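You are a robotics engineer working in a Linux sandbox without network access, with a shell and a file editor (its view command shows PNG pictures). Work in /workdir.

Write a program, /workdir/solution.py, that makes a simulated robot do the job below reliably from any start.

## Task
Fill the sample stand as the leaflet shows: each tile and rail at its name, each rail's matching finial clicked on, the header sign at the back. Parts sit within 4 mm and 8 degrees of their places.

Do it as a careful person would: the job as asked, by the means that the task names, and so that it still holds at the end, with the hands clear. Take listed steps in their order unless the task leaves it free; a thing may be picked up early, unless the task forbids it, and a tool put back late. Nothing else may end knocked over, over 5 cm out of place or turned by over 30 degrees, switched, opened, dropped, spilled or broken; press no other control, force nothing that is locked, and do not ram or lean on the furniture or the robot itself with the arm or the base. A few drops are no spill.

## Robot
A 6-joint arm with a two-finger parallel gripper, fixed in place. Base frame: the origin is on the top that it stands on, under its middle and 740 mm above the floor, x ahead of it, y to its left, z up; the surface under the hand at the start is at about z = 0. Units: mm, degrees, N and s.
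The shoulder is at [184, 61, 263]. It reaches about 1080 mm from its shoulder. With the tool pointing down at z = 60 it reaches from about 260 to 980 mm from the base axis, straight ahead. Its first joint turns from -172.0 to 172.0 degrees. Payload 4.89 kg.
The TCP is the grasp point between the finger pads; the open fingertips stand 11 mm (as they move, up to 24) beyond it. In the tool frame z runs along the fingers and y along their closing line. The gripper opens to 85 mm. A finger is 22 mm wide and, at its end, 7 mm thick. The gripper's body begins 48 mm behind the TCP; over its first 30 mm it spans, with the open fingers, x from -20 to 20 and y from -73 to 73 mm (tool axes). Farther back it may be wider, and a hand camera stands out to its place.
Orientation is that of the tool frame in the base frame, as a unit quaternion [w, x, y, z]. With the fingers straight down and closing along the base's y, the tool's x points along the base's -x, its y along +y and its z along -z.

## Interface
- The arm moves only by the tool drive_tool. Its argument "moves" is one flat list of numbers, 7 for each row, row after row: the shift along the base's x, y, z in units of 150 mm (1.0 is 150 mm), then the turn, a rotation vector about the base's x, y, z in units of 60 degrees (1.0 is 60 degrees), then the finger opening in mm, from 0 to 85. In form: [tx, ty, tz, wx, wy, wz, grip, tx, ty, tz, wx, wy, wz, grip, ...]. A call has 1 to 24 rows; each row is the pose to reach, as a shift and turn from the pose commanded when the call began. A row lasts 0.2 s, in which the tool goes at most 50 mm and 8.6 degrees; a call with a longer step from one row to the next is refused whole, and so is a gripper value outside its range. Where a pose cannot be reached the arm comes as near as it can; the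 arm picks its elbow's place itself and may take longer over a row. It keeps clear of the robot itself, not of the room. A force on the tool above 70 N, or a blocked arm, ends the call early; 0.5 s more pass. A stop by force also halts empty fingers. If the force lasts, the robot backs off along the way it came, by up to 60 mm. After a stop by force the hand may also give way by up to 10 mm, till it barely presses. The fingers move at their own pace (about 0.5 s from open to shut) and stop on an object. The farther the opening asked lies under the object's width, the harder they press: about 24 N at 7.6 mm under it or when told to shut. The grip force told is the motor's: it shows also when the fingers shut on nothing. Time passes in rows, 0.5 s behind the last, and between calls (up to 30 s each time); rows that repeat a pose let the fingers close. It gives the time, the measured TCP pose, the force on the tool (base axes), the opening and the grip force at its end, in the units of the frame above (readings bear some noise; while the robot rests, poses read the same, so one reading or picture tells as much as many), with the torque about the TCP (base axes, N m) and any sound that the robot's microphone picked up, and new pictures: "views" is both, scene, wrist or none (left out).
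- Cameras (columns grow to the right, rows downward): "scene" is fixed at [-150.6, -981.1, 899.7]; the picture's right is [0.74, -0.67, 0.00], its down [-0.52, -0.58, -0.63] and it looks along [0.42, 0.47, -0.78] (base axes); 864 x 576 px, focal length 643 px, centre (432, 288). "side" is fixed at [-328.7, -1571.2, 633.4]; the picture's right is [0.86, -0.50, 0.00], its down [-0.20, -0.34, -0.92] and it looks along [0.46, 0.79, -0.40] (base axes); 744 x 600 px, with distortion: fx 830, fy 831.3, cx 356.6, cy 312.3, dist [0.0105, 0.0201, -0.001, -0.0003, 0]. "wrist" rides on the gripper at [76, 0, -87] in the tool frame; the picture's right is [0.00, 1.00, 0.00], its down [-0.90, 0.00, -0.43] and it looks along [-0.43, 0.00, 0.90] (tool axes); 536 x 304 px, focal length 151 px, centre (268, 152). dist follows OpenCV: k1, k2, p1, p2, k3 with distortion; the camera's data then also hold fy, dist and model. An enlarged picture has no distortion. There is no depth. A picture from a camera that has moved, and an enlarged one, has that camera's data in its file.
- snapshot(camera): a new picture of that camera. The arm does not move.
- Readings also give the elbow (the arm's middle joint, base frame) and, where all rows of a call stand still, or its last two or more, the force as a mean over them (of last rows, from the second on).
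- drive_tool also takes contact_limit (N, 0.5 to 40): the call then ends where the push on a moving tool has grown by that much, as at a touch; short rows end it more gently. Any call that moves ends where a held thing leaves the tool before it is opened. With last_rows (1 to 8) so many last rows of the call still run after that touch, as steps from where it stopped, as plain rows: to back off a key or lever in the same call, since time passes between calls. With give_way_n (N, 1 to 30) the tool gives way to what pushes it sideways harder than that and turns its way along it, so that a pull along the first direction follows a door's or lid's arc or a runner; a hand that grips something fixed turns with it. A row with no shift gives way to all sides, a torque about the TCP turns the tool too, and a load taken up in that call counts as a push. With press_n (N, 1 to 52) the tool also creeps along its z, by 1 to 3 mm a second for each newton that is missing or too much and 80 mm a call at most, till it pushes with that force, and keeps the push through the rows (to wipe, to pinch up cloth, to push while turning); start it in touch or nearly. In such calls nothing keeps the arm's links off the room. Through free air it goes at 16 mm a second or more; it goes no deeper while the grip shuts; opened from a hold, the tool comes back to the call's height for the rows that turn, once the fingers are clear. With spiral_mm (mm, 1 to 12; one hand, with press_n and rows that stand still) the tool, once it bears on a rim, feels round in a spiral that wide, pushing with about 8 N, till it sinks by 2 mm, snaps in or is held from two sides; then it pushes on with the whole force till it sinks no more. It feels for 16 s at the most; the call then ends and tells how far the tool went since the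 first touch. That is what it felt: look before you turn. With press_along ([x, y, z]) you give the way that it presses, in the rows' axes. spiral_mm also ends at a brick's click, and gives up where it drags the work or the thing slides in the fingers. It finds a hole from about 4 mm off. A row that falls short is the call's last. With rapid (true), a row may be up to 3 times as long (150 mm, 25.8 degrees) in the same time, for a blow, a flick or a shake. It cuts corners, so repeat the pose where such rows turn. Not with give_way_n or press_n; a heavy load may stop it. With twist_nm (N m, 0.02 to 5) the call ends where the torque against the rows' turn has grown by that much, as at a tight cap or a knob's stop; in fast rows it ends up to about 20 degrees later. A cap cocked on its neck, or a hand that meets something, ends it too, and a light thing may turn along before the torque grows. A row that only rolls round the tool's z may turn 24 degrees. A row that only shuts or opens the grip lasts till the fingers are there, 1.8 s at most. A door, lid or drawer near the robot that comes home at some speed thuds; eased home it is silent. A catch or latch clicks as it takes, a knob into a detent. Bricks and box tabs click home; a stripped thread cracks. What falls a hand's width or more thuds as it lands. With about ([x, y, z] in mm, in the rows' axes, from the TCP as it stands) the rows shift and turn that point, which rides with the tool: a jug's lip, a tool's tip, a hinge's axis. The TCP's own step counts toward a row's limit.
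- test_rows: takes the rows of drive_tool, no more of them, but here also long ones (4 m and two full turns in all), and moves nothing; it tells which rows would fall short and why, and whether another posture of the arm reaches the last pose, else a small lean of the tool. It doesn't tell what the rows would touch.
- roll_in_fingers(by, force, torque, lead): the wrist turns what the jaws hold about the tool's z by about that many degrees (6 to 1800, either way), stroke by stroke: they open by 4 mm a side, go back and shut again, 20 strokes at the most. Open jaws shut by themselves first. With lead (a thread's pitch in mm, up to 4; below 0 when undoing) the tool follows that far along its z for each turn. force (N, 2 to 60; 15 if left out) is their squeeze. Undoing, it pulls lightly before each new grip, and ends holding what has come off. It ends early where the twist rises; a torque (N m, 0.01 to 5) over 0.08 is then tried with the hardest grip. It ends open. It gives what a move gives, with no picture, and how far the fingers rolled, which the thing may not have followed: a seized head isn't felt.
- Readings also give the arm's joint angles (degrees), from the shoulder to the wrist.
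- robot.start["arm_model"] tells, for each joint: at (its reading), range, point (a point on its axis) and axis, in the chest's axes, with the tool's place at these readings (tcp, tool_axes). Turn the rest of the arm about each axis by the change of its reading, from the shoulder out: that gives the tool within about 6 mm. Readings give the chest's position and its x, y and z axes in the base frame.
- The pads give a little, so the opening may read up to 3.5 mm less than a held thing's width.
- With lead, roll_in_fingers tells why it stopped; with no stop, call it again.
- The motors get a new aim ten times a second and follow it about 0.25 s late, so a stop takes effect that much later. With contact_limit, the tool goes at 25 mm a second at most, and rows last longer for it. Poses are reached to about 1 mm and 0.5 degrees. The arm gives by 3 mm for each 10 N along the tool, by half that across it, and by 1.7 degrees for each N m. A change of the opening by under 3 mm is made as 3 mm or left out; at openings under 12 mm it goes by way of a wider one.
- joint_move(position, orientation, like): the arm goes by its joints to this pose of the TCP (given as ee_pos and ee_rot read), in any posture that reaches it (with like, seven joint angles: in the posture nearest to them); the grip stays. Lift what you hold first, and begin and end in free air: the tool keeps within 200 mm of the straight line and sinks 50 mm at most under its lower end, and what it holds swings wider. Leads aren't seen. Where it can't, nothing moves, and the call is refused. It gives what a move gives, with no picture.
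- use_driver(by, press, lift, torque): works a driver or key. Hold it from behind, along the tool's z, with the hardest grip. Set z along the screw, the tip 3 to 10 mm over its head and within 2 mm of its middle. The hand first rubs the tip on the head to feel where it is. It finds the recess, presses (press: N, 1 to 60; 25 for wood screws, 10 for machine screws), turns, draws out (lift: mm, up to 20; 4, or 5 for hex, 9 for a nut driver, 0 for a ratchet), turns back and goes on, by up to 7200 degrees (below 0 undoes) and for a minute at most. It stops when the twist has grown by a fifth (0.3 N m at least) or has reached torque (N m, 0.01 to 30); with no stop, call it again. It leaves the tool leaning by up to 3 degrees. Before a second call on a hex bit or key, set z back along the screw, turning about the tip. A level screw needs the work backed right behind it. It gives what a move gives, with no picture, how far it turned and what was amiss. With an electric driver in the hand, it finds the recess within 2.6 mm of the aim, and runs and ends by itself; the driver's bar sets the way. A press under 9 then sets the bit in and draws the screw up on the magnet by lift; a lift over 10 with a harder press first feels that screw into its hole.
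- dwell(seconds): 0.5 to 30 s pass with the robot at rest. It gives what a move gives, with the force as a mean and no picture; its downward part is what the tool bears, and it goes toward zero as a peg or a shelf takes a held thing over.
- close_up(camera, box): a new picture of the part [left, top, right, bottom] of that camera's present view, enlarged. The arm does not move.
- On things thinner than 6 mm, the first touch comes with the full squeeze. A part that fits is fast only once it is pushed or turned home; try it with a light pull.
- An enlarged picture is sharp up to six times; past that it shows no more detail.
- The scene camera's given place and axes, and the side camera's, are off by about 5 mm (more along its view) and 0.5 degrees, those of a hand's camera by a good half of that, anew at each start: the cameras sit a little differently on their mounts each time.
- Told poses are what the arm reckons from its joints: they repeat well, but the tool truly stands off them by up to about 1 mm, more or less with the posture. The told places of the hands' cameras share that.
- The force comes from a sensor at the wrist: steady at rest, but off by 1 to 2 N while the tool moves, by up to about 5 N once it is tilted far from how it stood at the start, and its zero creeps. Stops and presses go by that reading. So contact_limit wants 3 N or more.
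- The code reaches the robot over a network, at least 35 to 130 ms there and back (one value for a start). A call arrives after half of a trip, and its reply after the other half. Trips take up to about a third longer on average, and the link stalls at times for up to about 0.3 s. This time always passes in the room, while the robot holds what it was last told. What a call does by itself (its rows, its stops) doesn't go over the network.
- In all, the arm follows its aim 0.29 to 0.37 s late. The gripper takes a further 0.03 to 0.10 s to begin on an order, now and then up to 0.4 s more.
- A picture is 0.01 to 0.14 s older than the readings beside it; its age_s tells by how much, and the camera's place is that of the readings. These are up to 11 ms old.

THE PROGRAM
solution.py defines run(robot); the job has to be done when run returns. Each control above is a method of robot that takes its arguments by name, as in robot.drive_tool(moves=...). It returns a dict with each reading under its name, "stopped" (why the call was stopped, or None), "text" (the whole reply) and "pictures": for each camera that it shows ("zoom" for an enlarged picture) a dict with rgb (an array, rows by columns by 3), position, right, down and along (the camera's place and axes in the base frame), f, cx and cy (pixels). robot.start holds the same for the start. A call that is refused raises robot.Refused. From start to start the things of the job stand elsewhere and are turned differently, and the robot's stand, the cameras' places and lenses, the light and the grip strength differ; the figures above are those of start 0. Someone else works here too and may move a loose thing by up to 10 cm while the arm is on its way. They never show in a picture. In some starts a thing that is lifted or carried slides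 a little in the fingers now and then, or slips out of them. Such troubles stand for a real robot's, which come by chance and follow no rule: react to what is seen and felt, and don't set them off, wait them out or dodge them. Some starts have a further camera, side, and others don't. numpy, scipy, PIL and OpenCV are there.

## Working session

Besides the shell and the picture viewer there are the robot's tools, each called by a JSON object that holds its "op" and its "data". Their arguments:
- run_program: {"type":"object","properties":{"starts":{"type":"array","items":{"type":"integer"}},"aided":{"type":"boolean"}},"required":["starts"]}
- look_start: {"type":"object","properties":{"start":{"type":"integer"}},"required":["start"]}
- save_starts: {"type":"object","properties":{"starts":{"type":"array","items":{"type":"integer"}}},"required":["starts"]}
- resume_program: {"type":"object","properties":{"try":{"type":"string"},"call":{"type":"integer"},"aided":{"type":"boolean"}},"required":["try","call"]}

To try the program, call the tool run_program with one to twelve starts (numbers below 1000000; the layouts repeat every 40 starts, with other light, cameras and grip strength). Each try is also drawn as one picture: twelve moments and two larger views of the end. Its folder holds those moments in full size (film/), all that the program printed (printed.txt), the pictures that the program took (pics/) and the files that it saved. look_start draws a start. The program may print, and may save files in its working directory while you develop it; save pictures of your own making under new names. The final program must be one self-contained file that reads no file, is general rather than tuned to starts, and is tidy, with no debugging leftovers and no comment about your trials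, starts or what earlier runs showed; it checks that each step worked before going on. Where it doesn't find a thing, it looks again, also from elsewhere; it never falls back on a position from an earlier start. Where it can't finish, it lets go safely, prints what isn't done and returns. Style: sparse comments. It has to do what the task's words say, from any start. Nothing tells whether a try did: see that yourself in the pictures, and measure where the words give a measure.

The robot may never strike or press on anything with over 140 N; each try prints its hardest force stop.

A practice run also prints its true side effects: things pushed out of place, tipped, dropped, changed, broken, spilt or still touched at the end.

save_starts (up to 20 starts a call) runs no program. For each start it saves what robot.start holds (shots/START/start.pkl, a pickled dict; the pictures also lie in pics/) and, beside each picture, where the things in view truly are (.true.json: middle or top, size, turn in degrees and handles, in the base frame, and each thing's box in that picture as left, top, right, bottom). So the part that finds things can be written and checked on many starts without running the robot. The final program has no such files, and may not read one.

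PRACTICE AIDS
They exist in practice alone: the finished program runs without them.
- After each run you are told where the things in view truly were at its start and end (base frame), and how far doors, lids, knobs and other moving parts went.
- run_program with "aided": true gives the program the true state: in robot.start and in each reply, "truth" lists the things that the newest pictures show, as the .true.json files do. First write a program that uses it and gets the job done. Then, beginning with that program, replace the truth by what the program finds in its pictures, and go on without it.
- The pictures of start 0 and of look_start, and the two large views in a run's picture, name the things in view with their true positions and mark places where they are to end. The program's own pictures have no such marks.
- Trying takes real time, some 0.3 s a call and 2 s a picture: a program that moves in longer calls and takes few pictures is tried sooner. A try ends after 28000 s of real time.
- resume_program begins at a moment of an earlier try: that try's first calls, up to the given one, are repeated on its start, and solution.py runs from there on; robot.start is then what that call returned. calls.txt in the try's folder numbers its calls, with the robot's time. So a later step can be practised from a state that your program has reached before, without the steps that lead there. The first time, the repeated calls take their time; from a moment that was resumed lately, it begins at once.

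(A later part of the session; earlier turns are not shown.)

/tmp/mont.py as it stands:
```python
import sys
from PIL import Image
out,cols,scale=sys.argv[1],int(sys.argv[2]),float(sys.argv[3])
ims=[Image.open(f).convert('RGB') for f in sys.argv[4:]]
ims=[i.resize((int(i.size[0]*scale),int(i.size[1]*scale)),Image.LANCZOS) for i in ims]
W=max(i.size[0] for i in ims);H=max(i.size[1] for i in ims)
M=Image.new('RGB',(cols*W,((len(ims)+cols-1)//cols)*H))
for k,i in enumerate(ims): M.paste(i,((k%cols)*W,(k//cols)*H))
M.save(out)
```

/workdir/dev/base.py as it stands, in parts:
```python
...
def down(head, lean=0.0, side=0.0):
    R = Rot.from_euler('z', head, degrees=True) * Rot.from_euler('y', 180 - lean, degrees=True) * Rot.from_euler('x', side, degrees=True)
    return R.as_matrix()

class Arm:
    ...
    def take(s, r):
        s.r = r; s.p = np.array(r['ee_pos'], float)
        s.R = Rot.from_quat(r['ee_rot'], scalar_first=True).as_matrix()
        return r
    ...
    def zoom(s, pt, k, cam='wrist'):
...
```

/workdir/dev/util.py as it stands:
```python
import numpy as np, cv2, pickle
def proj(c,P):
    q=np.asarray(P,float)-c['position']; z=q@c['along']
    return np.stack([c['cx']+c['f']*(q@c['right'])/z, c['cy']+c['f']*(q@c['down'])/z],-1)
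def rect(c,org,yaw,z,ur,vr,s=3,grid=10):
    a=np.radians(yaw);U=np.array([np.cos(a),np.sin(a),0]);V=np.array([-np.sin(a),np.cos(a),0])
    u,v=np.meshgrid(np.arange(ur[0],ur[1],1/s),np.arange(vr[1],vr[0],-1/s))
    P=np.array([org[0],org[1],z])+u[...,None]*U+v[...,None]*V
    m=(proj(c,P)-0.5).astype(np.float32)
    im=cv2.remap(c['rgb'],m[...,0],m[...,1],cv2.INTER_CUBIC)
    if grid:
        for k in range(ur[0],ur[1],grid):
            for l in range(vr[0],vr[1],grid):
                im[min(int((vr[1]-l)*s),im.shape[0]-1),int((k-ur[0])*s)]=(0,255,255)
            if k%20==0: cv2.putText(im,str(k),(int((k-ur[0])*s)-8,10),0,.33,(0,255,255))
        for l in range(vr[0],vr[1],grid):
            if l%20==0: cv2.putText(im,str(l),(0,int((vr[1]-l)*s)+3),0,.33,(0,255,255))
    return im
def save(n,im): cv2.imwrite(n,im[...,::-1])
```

View /tmp/a.png

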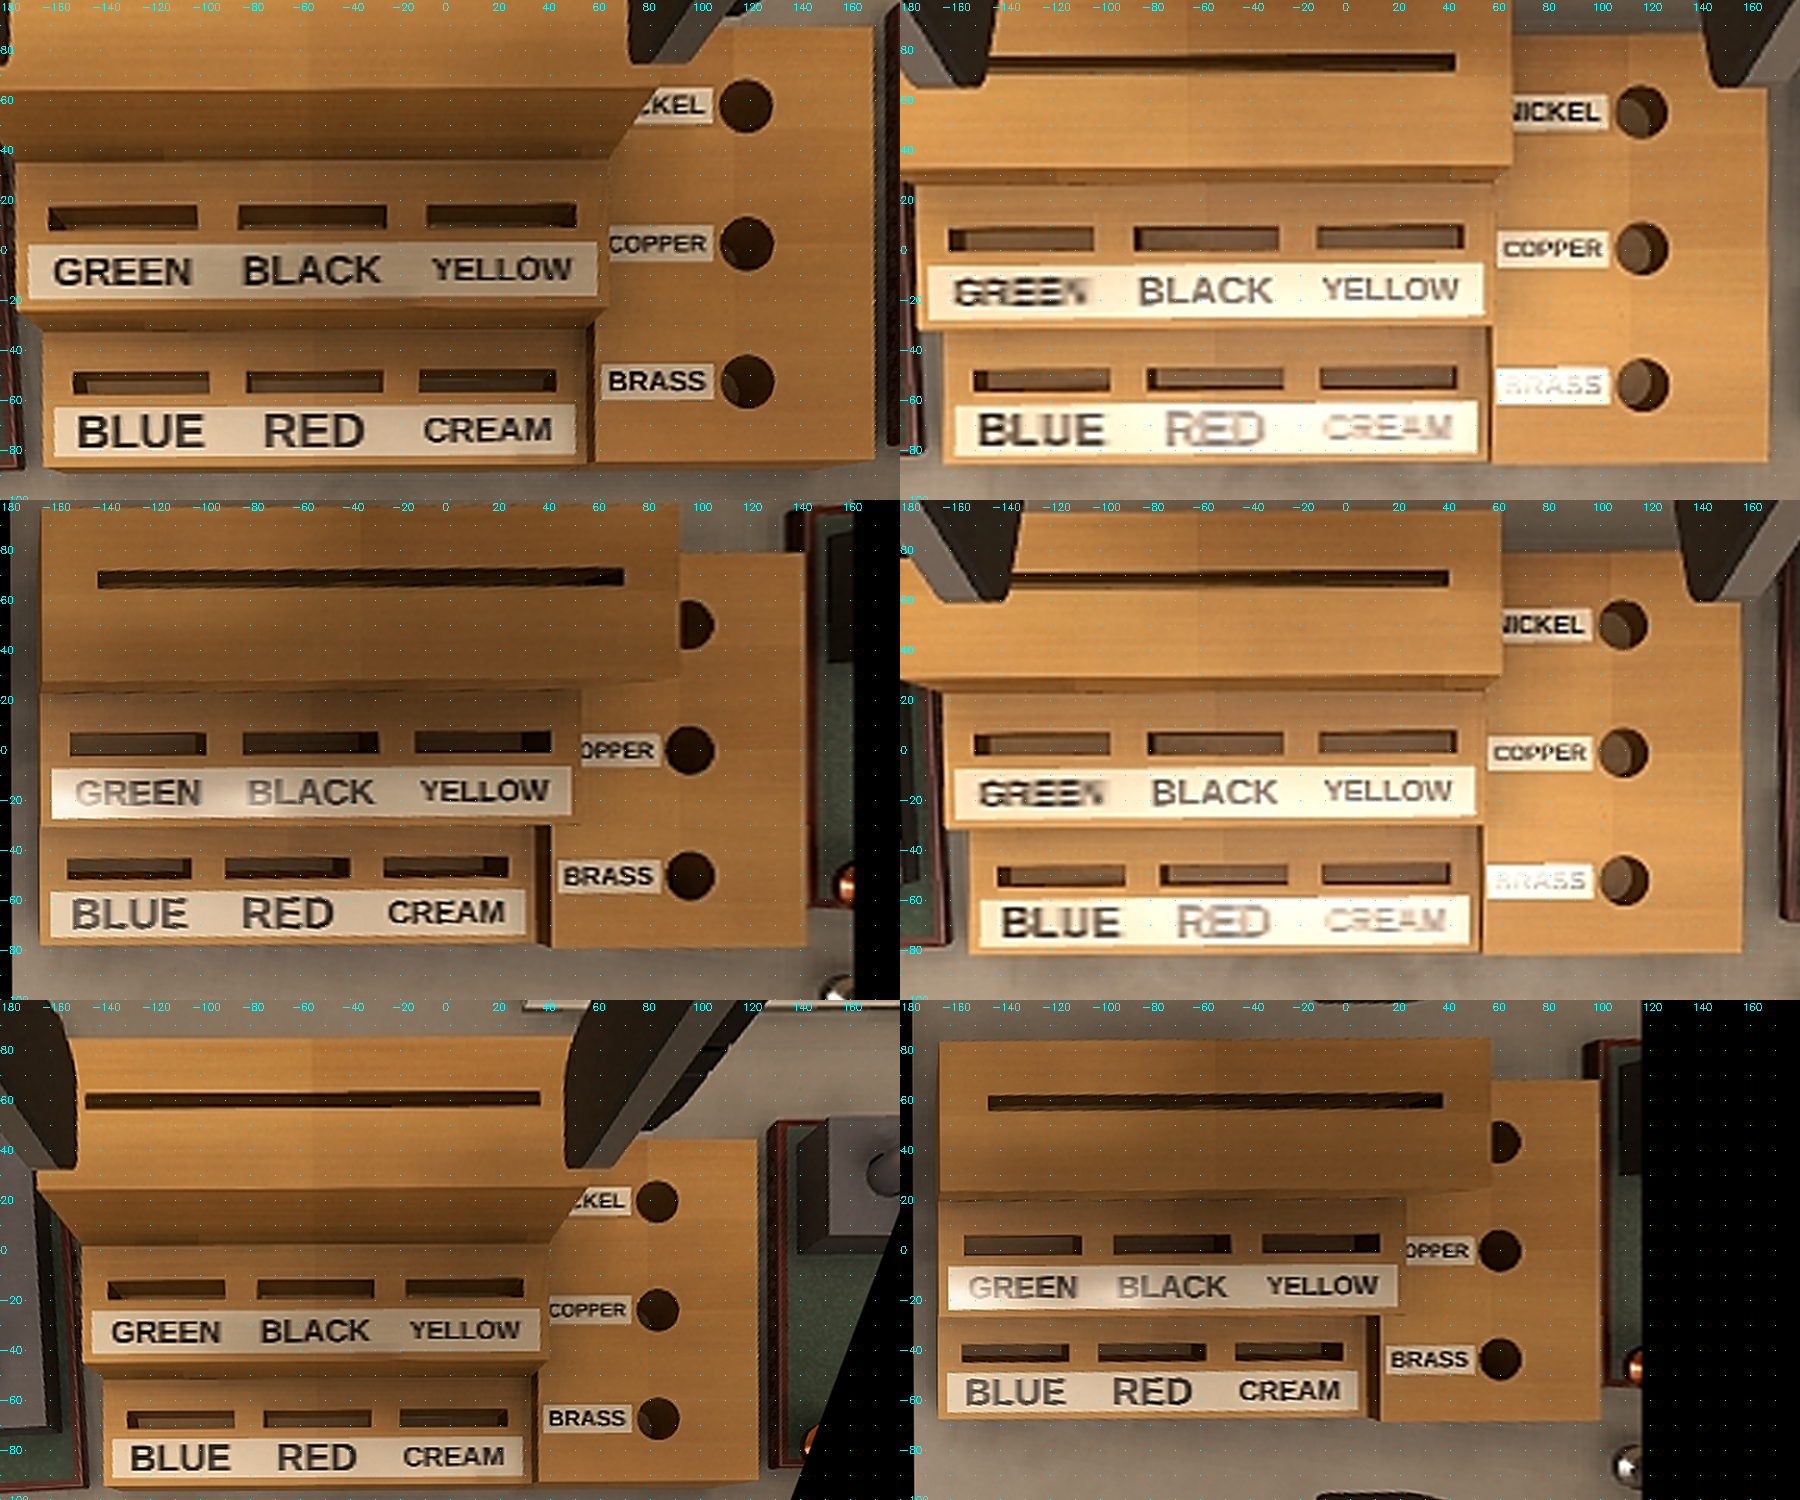

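```bash
cd /workdir && cat > dev/measure.py <<'E'
import sys; sys.path.insert(0,'/workdir/dev')
from util import *
from scipy.spatial.transform import Rotation as Rot
from scipy.optimize import least_squares
def seg(a,b,n=None,m=1.5):
    a,b=np.array(a,float),np.array(b,float); d=b-a; L=np.linalg.norm(d)
    k=np.linspace(0.12,0.88,n)[:,None]
    return np.hstack([a+k*d,np.tile(d/L,(n,1))])
def rectangle(u0,u1,v0,v1,z,n=12,m=12):
    return np.vstack([seg((u0,v0,z),(u1,v0,z),n),seg((u1,v0,z),(u1,v1,z),m),seg((u1,v1,z),(u0,v1,z),n),seg((u0,v1,z),(u0,v0,z),m)])
def circle(u,v,z,r,n=24):
    a=np.linspace(0,2*np.pi,n,endpoint=False)
    return np.c_[u+r*np.cos(a),v+r*np.sin(a),z+0*a,-np.sin(a),np.cos(a),0*a]
def hidden(P,c,boxes):
    d=c-P; d=np.where(abs(d)<1e-9,1e-9,d); h=np.zeros(len(P),bool)
    for lo,hi in boxes:
        t0=(np.array(lo)+.3-P)/d; t1=(np.array(hi)-.3-P)/d
        a=np.minimum(t0,t1).max(1); b=np.maximum(t0,t1).min(1)
        h|=(b>np.maximum(a,0))&(a<1)
    return h
def cam(c,d,half=0.):
    M=np.array([c['right'],c['down'],c['along']]).T
    M=Rot.from_matrix(M).as_matrix()
    M2=M@Rot.from_rotvec(d[3:6],degrees=True).as_matrix()
    return dict(c,position=c['position']+M@d[:3],right=M2[:,0],down=M2[:,1],along=M2[:,2],cx=c['cx']-half,cy=c['cy']-half)
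def find(c,uv,n,reach):
    s=np.arange(-reach-1.5,reach+1.51,.25); im=c.setdefault('flt',cv2.GaussianBlur(c['rgb'].astype(np.float32),(0,0),.6))
    t=np.c_[-n[:,1],n[:,0]]; pr=0
    for k in(-1.5,0,1.5):
        m=(uv[:,None]+k*t[:,None]+s[None,:,None]*n[:,None]).astype(np.float32)
        pr=pr+cv2.remap(im,m[...,0],m[...,1],cv2.INTER_CUBIC)/3
    g=np.linalg.norm(pr[:,4:]-pr[:,:-4],axis=2); s=s[2:-2]
    i=np.argmax((g*np.exp(-.5*(s/reach)**2))[:,2:-2],1)+2; r=np.arange(len(i))
    for _ in range(3): i=np.clip(i+(g[r,i+1]>g[r,i])-1*(g[r,i-1]>g[r,i]),2,len(s)-3)
    a,b,cc=g[r,i-2],g[r,i],g[r,i+2]; den=a-2*b+cc
    off=s[i]+.5*np.clip(.5*(a-cc)/np.minimum(den,-1e-6),-1,1)
    return off,(b>6)&(b>=a)&(b>=cc)
def solve(L,model,P,free,reaches,d0=None,camfree=True,draw=None,armsig=.3):
    names=list(free); x=np.r_[[P[k] for k in names],np.zeros(6) if d0 is None else d0,np.zeros(6*len(L))]; n=len(names)
    def un(x): return dict(P,**dict(zip(names,x))),x[n:n+6],x[n+6:].reshape(-1,6)
    def world(p,c):
        R=Rot.from_euler('z',p['yaw'],degrees=True).as_matrix(); t=np.array([p['x'],p['y'],p.get('z',0)])
        cl=R.T@(c['position']-t); E,B=model(p,cl); return E[:,:3]@R.T+t,E[:,3:]@R.T,E,cl,B
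    for reach in reaches:
        p,d,e=un(x); obs=[]
        for k,c0 in enumerate(L):
            c=cam(c0,d+e[k],p['half']); W,T,E,cl,B=world(p,c)
            uv=proj(c,W); t=proj(c,W+.1*T)-uv; ln=np.linalg.norm(t,axis=1); t/=ln[:,None]; nn=np.c_[-t[:,1],t[:,0]]
            H,Wd=c['rgb'].shape[:2]
            ok=~hidden(E[:,:3],cl,B)&(uv>6).all(1)&(uv<[Wd-6,H-6]).all(1)
            if c['cam']=='wrist': ok&=~hidden((W-c['p'])@c['R'],c['R'].T@(c['position']-c['p']),[((-15,39,-60),(15,75,15)),((-15,-75,-60),(15,-39,15))])
            off,g=find(c0,uv,nn,reach); ok&=g
            obs.append((ok,(uv+off[:,None]*nn)[ok],nn[ok]))
        def res(x):
            p,d,e=un(x); out=[]
            for k,c0 in enumerate(L):
                c=cam(c0,d+e[k],p['half']); ok,q,nn=obs[k]
                r=((proj(c,world(p,c)[0][ok])-q)*nn).sum(1)/.3; s=max(1,reach/2)
                out.append(np.sign(r)*s*np.sqrt(np.log1p((r/s)**2))*.5)
            out.append((d-(0 if d0 is None else d0))/np.array([3,3,3,.4,.4,.4])*(1 if camfree else 1000)); out.append((e/np.array([1,1,1,.1,.1,.1])/armsig).ravel())
            out.append((x[:n]-np.array([P[k] for k in names]))/20)
            return np.concatenate(out)
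        r=least_squares(res,x,max_nfev=6,x_scale='jac'); x=r.x
    p,d,e=un(x); sd=np.sqrt(np.diag(np.linalg.inv(r.jac.T@r.jac)))
    print(' '.join(f'{k}={p[k]:.2f}({s:.2f})' for k,s in zip(names,sd))); print('cam',d.round(2),sd[n:n+6].round(2),'arm',abs(e).max(0).round(2),'rms',np.sqrt(np.mean(r.fun**2)).round(2))
    if draw:
        ims=[]
        for k,c0 in enumerate(L):
            c=cam(c0,d+e[k],p['half']); im=cv2.resize(c['rgb'],None,fx=1.5,fy=1.5,interpolation=cv2.INTER_CUBIC)
            for u in proj(c,world(p,c)[0][obs[k][0]]): cv2.circle(im,tuple(((u+.5)*1.5*16-8).astype(int)),12,(0,255,255),-1,cv2.LINE_AA,4)
            ims.append(cv2.resize(im,(804,456)))
        if len(ims)%2: ims.append(ims[0]*0)
        save(draw,np.vstack([np.hstack(ims[i:i+2]) for i in range(0,len(ims),2)]))
    return p,d
def stand(p,cl):
    g=lambda *k:[p[i] for i in k]
    z1,z2,z3,z4,u0,u1,u2,v0,v1,v2,v3=g('z1','z2','z3','z4','u0','u1','u2','v0','v1','v2','v3')
    E=[seg((u0,v0,z1),(u1,v0,z1),20),seg((u0,v0,z1),(u0,v1,z1),6),seg((u0,v1,z2),(u1,v1,z2),20),seg((u0,v1,z2),(u0,v2,z2),6),seg((u1,v1,z2),(u1,v2,z2),6),rectangle(u0,u1,v2,v3,z3,20,6),
       seg((u1,v0,z4),(u2,v0,z4),10),seg((u2,v0,z4),(u2,v3,z4),15),seg((u1,v3,z4),(u2,v3,z4),10)]
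    for v,z in((p['sv1'],z1),(p['sv2'],z2)):
        for k in(-1,0,1):
            u=p['su']+k*p['sp']; E.append(rectangle(u-p['sl']/2,u+p['sl']/2,v-p['sw']/2,v+p['sw']/2,z,8,3))
    E.append(rectangle(p['hu']-p['hl']/2,p['hu']+p['hl']/2,p['hv']-p['hw']/2,p['hv']+p['hw']/2,z3,20,3))
    for k in(-1,0,1): E.append(circle(p['ru'],p['rv']+k*p['rp'],z4,p['rr']))
    return np.vstack(E),[((u0,v0,0),(u1,v1,z1)),((u0,v1,0),(u1,v2,z2)),((u0,v2,0),(u1,v3,z3)),((u1,v0,0),(u2,v3,z4))]
PS=dict(x=520,y=-300,yaw=180,half=.5,z1=28,z2=56,z3=90,z4=34,u0=-165,u1=55,u2=165,v0=-85,v1=-30,v2=25,v3=85,sv1=-52,sv2=3,su=-55,sp=69,sl=55.5,sw=9.5,hu=-55,hl=182,hv=60,hw=6.5,ru=115,rv=0,rp=55,rr=10.7)
if __name__=='__main__':
    L=pickle.load(open('runs/004_start6/log.pkl','rb'))[:8]
    p,d=solve(L,stand,PS,['x','y','yaw'],[5,3])
    p,d=solve(L,stand,p,[k for k in PS if k not in('z3','u0','v0')],[2.5,2,1.5],d,draw='/tmp/a.png')
E
time python3 dev/measure.py
```

```text
x=518.85(0.16) y=-299.38(0.16) yaw=180.03(0.11)
cam [-0.56  2.46 -0.79  0.46  0.01  0.24] [0.34 0.3  0.14 0.04 0.05 0.1 ] arm [0.23 0.56 0.86 0.03 0.02 0.03] rms 0.69
x=519.13(0.34) y=-299.07(0.22) yaw=180.02(0.11) half=0.60(0.25) z1=25.87(0.21) z2=49.90(0.18) z4=34.02(0.20) u1=54.72(0.37) u2=164.89(0.54) v1=-29.91(0.13) v2=24.91(0.21) v3=84.63(0.30) sv1=-51.19(0.09) sv2=3.86(0.17) su=-55.09(0.20) sp=70.03(0.12) sl=55.31(0.13) sw=9.31(0.07) hu=-55.07(0.23) hl=181.12(0.38) hv=59.87(0.26) hw=6.25(0.10) ru=114.95(0.46) rv=-0.12(0.16) rp=54.02(0.11) rr=10.40(0.04)
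cam [-0.04 -0.01  0.83  0.14 -0.09  0.3 ] [0.35 0.32 0.5  0.06 0.06 0.1 ] arm [0.19 0.2  0.25 0.02 0.01 0.01] rms 0.26
real	0m20.251s
user	0m22.878s
sys	0m0.247s
```

View /tmp/a.png

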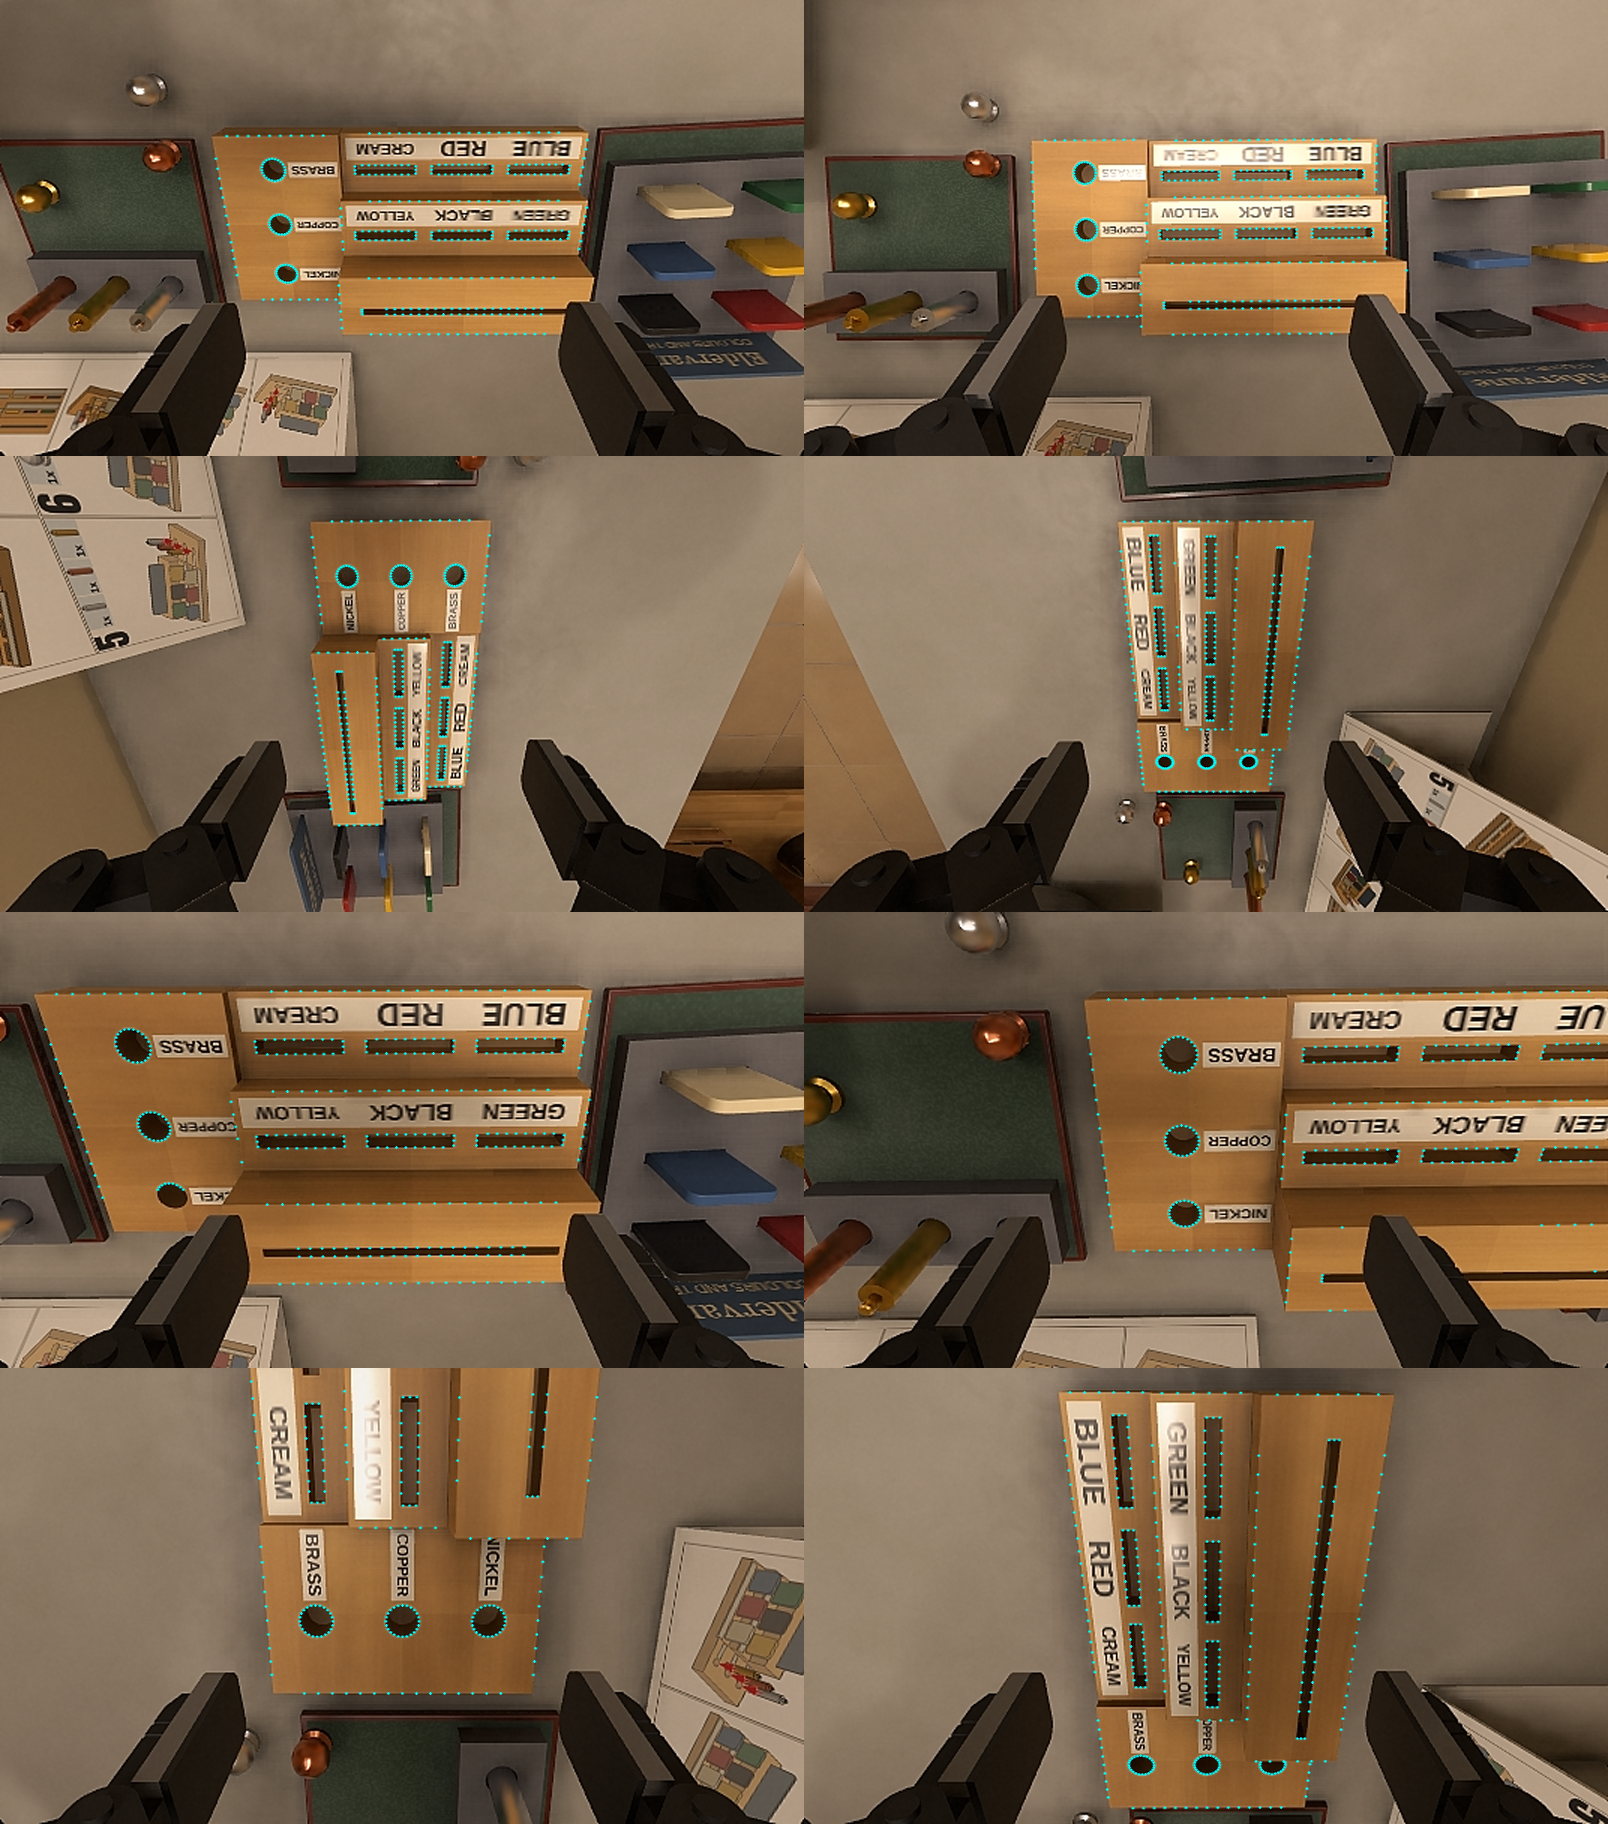

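```bash
cd /workdir && cat > dev/m2.py <<'E'
from measure import *
L=pickle.load(open('runs/004_start6/log.pkl','rb'))
d=np.array([-0.04,-0.01,0.83,0.14,-0.09,0.3])
def tb(p,cl):
    E=[rectangle(-p['a'],p['a'],-p['b'],p['b'],p['z0'],20,20),rectangle(-p['fu'],p['fu'],p['f0'],p['f1'],p['z1'],20,20)]
    B=[((-p['a'],-p['b'],0),(p['a'],p['b'],p['z0'])),((-p['fu'],p['f0'],0),(p['fu'],p['f1'],p['z1']))]
    for u,v,w,t,h in [(u,v,27,4,83) for u in(-48,48) for v in(-75,-15,45)]+[(0,100,90,2.5,86)]:
        B.append(((u-w,v-t,11),(u+w,v+t,h)))
        for s in(-1,1):
            E.append(seg((u-w+5,v+s*t,h),(u+w-5,v+s*t,h),8))
            for r in(-1,1): E.append(seg((u+r*w,v+s*t,28),(u+r*w,v+s*t,h-6),5))
    return np.vstack(E),B
P=dict(x=818,y=-340,yaw=183,half=.5,a=110,b=130,z0=9,fu=100,f0=-105,f1=115,z1=27)
p,_=solve(L[8:10],tb,P,['x','y','yaw'],[4,2],d,False)
p,_=solve(L[8:10],tb,p,['x','y','yaw','a','b','fu','f0','f1'],[6,4,2],d,False,draw='/tmp/a.png')
def rb(p,cl):
    E=[rectangle(-p['a'],p['a'],-p['a'],p['a'],p['z0'],20,20),rectangle(-p['fu'],p['fu'],p['f0'],p['f1'],p['z1'],20,8)]
    B=[((-p['a'],-p['a'],0),(p['a'],p['a'],p['z0'])),((-p['fu'],p['f0'],0),(p['fu'],p['f1'],p['z1']))]
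    for u in(-55,0,55):
        B.append(((u-7,43,11),(u+7,57,p['h'])))
        E.append(circle(u,50,p['h'],10)); E.append(circle(u,50,29,p['hr']))
        e=cl[:2]-[u,50]; n=np.linalg.norm(e); a=np.arctan2(e[1],e[0])
        for s in(-1,1):
            b=a+s*np.arccos(10/n); q=np.array([u,50])+10*np.array([np.cos(b),np.sin(b)]); E.append(seg((*q,30),(*q,90),10))
    return np.vstack(E),B
P=dict(x=229,y=-319,yaw=180,half=.5,a=95,z0=9,fu=85,f0=25,f1=78,z1=29,h=91,hr=11)
p,_=solve(L[10:12],rb,P,['x','y','yaw'],[4,2],d,False)
p,_=solve(L[10:12],rb,p,['x','y','yaw','a','fu','f0','f1','h','hr'],[5,3,2],d,False,draw='/tmp/b.png')
E
python3 dev/m2.py; python3 /tmp/mont.py /tmp/a.png 1 1 /tmp/a.png /tmp/b.png
```

```text
x=817.97(0.28) y=-339.31(0.26) yaw=182.77(0.06)
cam [-0.04 -0.01  0.83  0.14 -0.09  0.3 ] [0. 0. 0. 0. 0. 0.] arm [0.05 0.12 0.14 0.01 0.01 0.01] rms 0.43
x=818.13(0.28) y=-339.30(0.26) yaw=182.80(0.06) a=109.44(0.16) b=130.41(0.23) fu=100.30(0.13) f0=-99.93(0.17) f1=115.05(20.00)
cam [-0.04 -0.01  0.83  0.14 -0.09  0.3 ] [0. 0. 0. 0. 0. 0.] arm [0.05 0.09 0.27 0.01 0.01 0.01] rms 0.39
x=229.06(0.26) y=-318.81(0.26) yaw=179.99(0.08)
cam [-0.04 -0.01  0.83  0.14 -0.09  0.3 ] [0. 0. 0. 0. 0. 0.] arm [0.12 0.09 0.03 0.01 0.01 0.  ] rms 0.47
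x=229.07(0.26) y=-318.69(0.27) yaw=180.04(0.07) a=94.67(0.11) fu=84.95(0.16) f0=20.14(0.16) f1=81.27(0.34) h=91.48(0.24) hr=11.17(0.10)
cam [-0.04 -0.01  0.83  0.14 -0.09  0.3 ] [0. 0. 0. 0. 0. 0.] arm [0.13 0.06 0.09 0.01 0.01 0.01] rms 0.4
```

View /tmp/a.png

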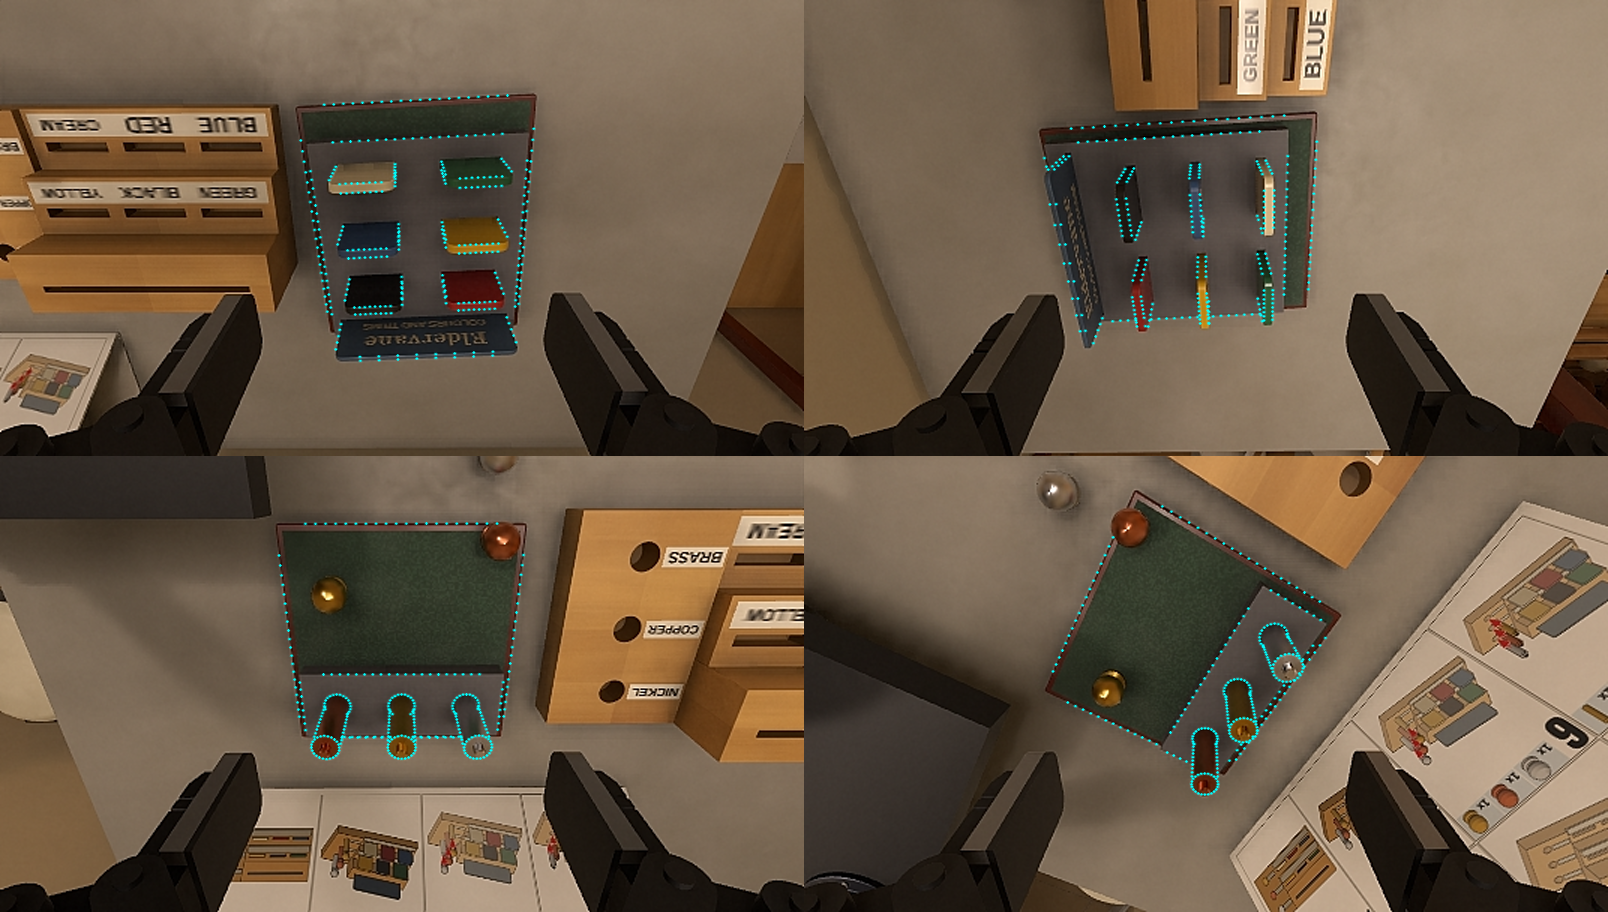

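```bash
cd /workdir && cat > dev/base2.py <<'E'
class Arm2(Arm):
    def __init__(s, robot):
        super().__init__(robot); s.cp = s.p.copy(); s.cR = s.R.copy()
    def show(s, tag):
        r = s.r
        print(tag, 't', r['clock'], r['ee_pos'], 'err', (s.p - s.cp).round(1), 'F', r['force'], 'M', r['moment'], 'o', r['opening'], r['finger_force'], r['stopped'], {k: v for k, v in r.items() if k not in KNOWN})
    def go(s, p=None, R=None, grip=None, step=40., turn=7., hold=1, tag=None, **kw):
        p = s.cp if p is None else np.array(p, float); R = s.cR if R is None else R
        if grip is not None: s.grip = grip
        d = p - s.cp; w = Rot.from_matrix(R @ s.cR.T).as_rotvec(degrees=True)
        n = int(max(1, np.ceil(np.linalg.norm(d) / step), np.ceil(np.linalg.norm(w) / turn)))
        if n + hold > 24:
            s.go(s.cp + d / 2, Rot.from_rotvec(w / 2, degrees=True).as_matrix() @ s.cR, None, step, turn, 0, **kw)
            return s.go(p, R, None, step, turn, hold, tag, **kw)
        rows = [[*(d * min(k, n) / n / 150), *(w * min(k, n) / n / 60), s.grip] for k in range(1, n + hold + 1)]
        r = s.take(s.robot.drive_tool(moves=[float(v) for q in rows for v in q], **kw))
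        s.cp, s.cR = p, R
        if tag: s.show(tag)
        if r['stopped'] or 'press_n' in kw:
            s.cp = s.p.copy()
        return r
KNOWN = {'stopped','text','clock','ee_pos','ee_rot','force','moment','opening','finger_force','joint angles','elbow','chest position','chest axes','truth','pictures',"joints allow a turn about the tool's z of"}
def at(o, u, v, z):
    a = np.radians(o[2]); return np.array([o[0] + u*np.cos(a) - v*np.sin(a), o[1] + u*np.sin(a) + v*np.cos(a), z])
E
cat > dev/e3.py <<'E'
def run(robot):
    a = Arm2(robot)
    S, T, B = (519.1,-299.1,180), (818.1,-339.3,182.8), (229.1,-318.7,180)
    def job(name, src, hs, dst, hd, og, g, top):
        print('=====', name)
        a.go([*a.cp[:2], 240]); a.go([*src[:2], 240], down(hs), og)
        a.go(src + [0,0,40]); a.zoom(src-[0,0,15], 2.5)
        a.go(src, contact_limit=8, tag='at')
        a.go(grip=g, tag='shut')
        a.go(src + [0,0,30], step=15, tag='lift')
        a.go([*src[:2], 240], tag='up'); a.zoom(a.p+[0,0,-20], 2.5)
        a.go([*dst[:2], 240], down(hd), tag='over')
        a.go(dst + [0,0,6], tag='near'); a.zoom(a.p+[0,0,-35], 3); a.zoom(a.p+[0,0,-20],5,'scene')
        r=a.go(dst - [0,0,top], step=4, contact_limit=6, tag='in')
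        a.go(hold=2,tag='still')
        if 'finial' in name or a.p[2] > dst[2]-4:
            r=a.go(hold=3, press_n=30 if 'finial' in name else 10, spiral_mm=3, tag='press'); print(r['text'])
            a.go(hold=2,tag='still')
        a.zoom(a.p+[0,0,-35], 3)
        a.go(grip=og, tag='open'); a.go(a.cp + [0,0,60], tag='off')
    job('header', at(T,0,100,84), 2.8, at(S,-55,60,90+73), 0, 20, 0, 30)
    job('yellow', at(T,-48,-15,85), 2.8, at(S,15,4,50+74), 0, 20, 0, 30)
    job('cream', at(T,48,-75,85), 2.8, at(S,15,-51,26+74), 0, 20, 0, 30)
    job('nickel rail', at(B,-55,50,88), 0, at(S,115,54,34+77), 0, 36, 0, 35)
    job('brass rail', at(B,0,50,88), 0, at(S,115,-54,34+77), 0, 36, 0, 35)
    job('nickel finial', np.array([296.1,-178,18.5+14]), 0, at(S,115,54,104+32.5), 0, 44, 0, 20)
    job('brass finial', np.array([174.1,-273.7,27.5+14]), 0, at(S,115,-54,104+32.5), 0, 44, 0, 20)
    a.go([*a.cp[:2], 260]); a.zoom(at(S,115,0,90),6,'scene'); a.zoom(at(S,115,0,90),6,'side')
    pickle.dump(a.log, open('log.pkl','wb'))
E
cat dev/base.py dev/base2.py dev/e3.py > solution.py
```

```text
(no output)
```

{"op": "run_program", "data": {"starts": [6], "aided": true}}

```text
start 6: the program ran to its end; ended at 206 s after 133 calls; force stops 0; side effects: none; picture: runs/006_start6/film.png
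truly, at the start (base frame, mm): sample stand middle [520.0, -300.0, 45.0], turned -180.0 degrees; blue enamel tile middle [770.0, -328.0, 47.0], turned -177.0 degrees; red enamel tile middle [869.0, -383.0, 47.0], turned -177.0 degrees; cream enamel tile middle [767.0, -268.0, 47.0], turned -177.0 degrees; green enamel tile middle [863.0, -264.0, 47.0], turned -177.0 degrees; black enamel tile middle [773.0, -388.0, 47.0], turned -177.0 degrees; yellow enamel tile middle [866.0, -323.0, 47.0], turned -177.0 degrees; header sign middle [823.0, -441.0, 49.0], turned -177.0 degrees; brass rail sample middle [230.0, -370.0, 56.0], turned -180.0 degrees; copper rail sample middle [175.0, -370.0, 56.0], turned -180.0 degrees; nickel rail sample middle [285.0, -370.0, 56.0], turned -180.0 degrees; brass finial middle [175.0, -275.0, 25.0], turned 0.0 degrees; copper finial middle [302.0, -236.0, 25.0], turned 0.0 degrees; nickel finial middle [297.0, -179.0, 16.0], turned 121.0 degrees; stand leaflet middle [250.0, -575.0, 133.0], turned 180.0 degrees; rail board middle [230.0, -320.0, 15.0], turned -180.0 degrees
truly, at the end (base frame, mm): sample stand middle [520.0, -300.0, 45.0], turned 180.0 degrees; blue enamel tile middle [770.0, -328.0, 47.0], turned -177.0 degrees; red enamel tile middle [868.0, -383.0, 47.0], turned -177.0 degrees; cream enamel tile middle [505.0, -249.0, 46.0], turned 180.0 degrees; green enamel tile middle [863.0, -263.0, 47.0], turned -177.0 degrees; black enamel tile middle [773.0, -387.0, 47.0], turned -177.0 degrees; yellow enamel tile middle [505.0, -304.0, 70.0], turned 180.0 degrees; header sign middle [575.0, -360.0, 112.0], turned 180.0 degrees; brass rail sample middle [405.0, -246.0, 55.0], turned -180.0 degrees; copper rail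 sample middle [175.0, -370.0, 56.0], turned -180.0 degrees; nickel rail sample middle [405.0, -354.0, 55.0], turned -176.0 degrees; brass finial middle [214.0, -312.0, 25.0], turned 0.0 degrees; copper finial middle [302.0, -236.0, 25.0], turned 1.0 degrees; nickel finial middle [405.0, -355.0, 107.0], turned 121.0 degrees; rail board middle [230.0, -320.0, 15.0], turned -180.0 degrees; stand leaflet middle [250.0, -575.0, 133.0], turned 180.0 degrees
.1, -0.3, -0.1] M [0.03, -0.02, -0.02] o 44.5 0.1 None {}
===== brass finial
at t 169.9 [173.9, -272.9, 38.6] err [-0.2  0.8 -2.9] F [-0.1, -0.1, -0.1] M [0.0, 0.01, 0.0] o 44.5 0.1 None {}
shut t 171.5 [173.9, -272.9, 38.6] err [-0.2  0.8 -2.9] F [0.1, -0.1, 0.2] M [0.01, 0.03, 0.0] o 0.0 35.2 None {'mean force': [0.0, -0.04, 0.07]}
lift t 172.8 [174.1, -272.8, 68.7] err [ 0.   0.9 -2.8] F [-0.1, 0.1, -0.4] M [-0.02, 0.0, -0.01] o 0.0 34.6 None {}
up t 174.8 [174.1, -273.1, 237.3] err [ 0.   0.6 -2.7] F [-0.3, -0.3, -0.5] M [0.04, -0.04, -0.02] o 0.0 34.5 None {}
over t 177.1 [404.1, -243.6, 237.5] err [ 0.   1.5 -2.5] F [-0.3, -0.2, -0.3] M [0.02, -0.04, 0.0] o 0.0 34.5 None {}
near t 178.6 [403.9, -243.8, 139.5] err [-0.2  1.3 -3. ] F [-0.4, 0.1, 0.0] M [-0.02, -0.06, 0.0] o 0.0 34.8 None {}
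in t 180.9 [404.4, -244.4, 123.8] err [0.3 0.7 7.3] F [0.1, 0.3, 0.3] M [-0.06, -0.01, 0.01] o 0.0 34.3 stopped in row 7: the force on the tool changed by as much as was asked; the commanded pose now lies on the row's line, as far along as the tool got {'stopped in row 7': "the force on the tool changed by as much as was asked; the commanded pose now lies on the row's line, as far along as the tool got"}
still t 182.2 [404.5, -244.4, 123.8] err [0.1 0.  0. ] F [-0.3, 0.3, -0.2] M [-0.02, -0.04, 0.01] o 0.0 34.5 None {'mean force': [-0.31, 0.26, 0.02]}
press t 199.6 [404.6, -241.9, 124.3] err [0.2 2.5 0.5] F [-0.3, -0.9, 7.6] M [-0.03, -0.04, -0.01] o 0.0 34.1 None {'mean force': [-0.32, -0.86, 7.65], 'the tool went since the first touch': [-0.2, 3.2, 0.3]}
clock: 199.6
ee_pos: [404.6, -241.9, 124.3]
ee_rot: [0.002, -0.001, 1.0, -0.003]
force: [-0.3, -0.9, 7.6]
mean force: [-0.32, -0.86, 7.65]
moment: [-0.03, -0.04, -0.01]
opening: 0.0
finger_force: 34.1
joint angles: [-53.6, 9.1, 0.0, 134.9, 144.4, 90.1, -53.7]
elbow: [105.9, -49.9, 682.8]
joints allow a turn about the tool's z of: [220.0, -120.0]
the tool went since the first touch: [-0.2, 3.2, 0.3]
chest position: [0.1, 0.1, 263.0]
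chest axes: [[1.0, 0.0, 0.0001], [0.0, 1.0, -0.0001], [-0.0001, 0.0001, 1.0]]
still t 200.9 [404.6, -241.9, 124.3] err [0. 0. 0.] F [-0.1, -1.3, 7.4] M [0.01, -0.02, -0.02] o 0.0 34.2 None {'mean force': [-0.2, -1.16, 7.46]}
open t 203.0 [404.6, -241.8, 124.0] err [ 0.   0.1 -0.3] F [0.1, 0.2, -0.1] M [-0.03, 0.03, 0.0] o 44.5 0.1 None {'mean force': [-0.1, 0.02, 0.31]}
off t 204.4 [403.8, -240.6, 180.7] err [-0.8  1.3 -3.6] F [-0.4, 0.6, 0.1] M [-0.08, -0.04, -0.01] o 44.5 0.0 None {}
```

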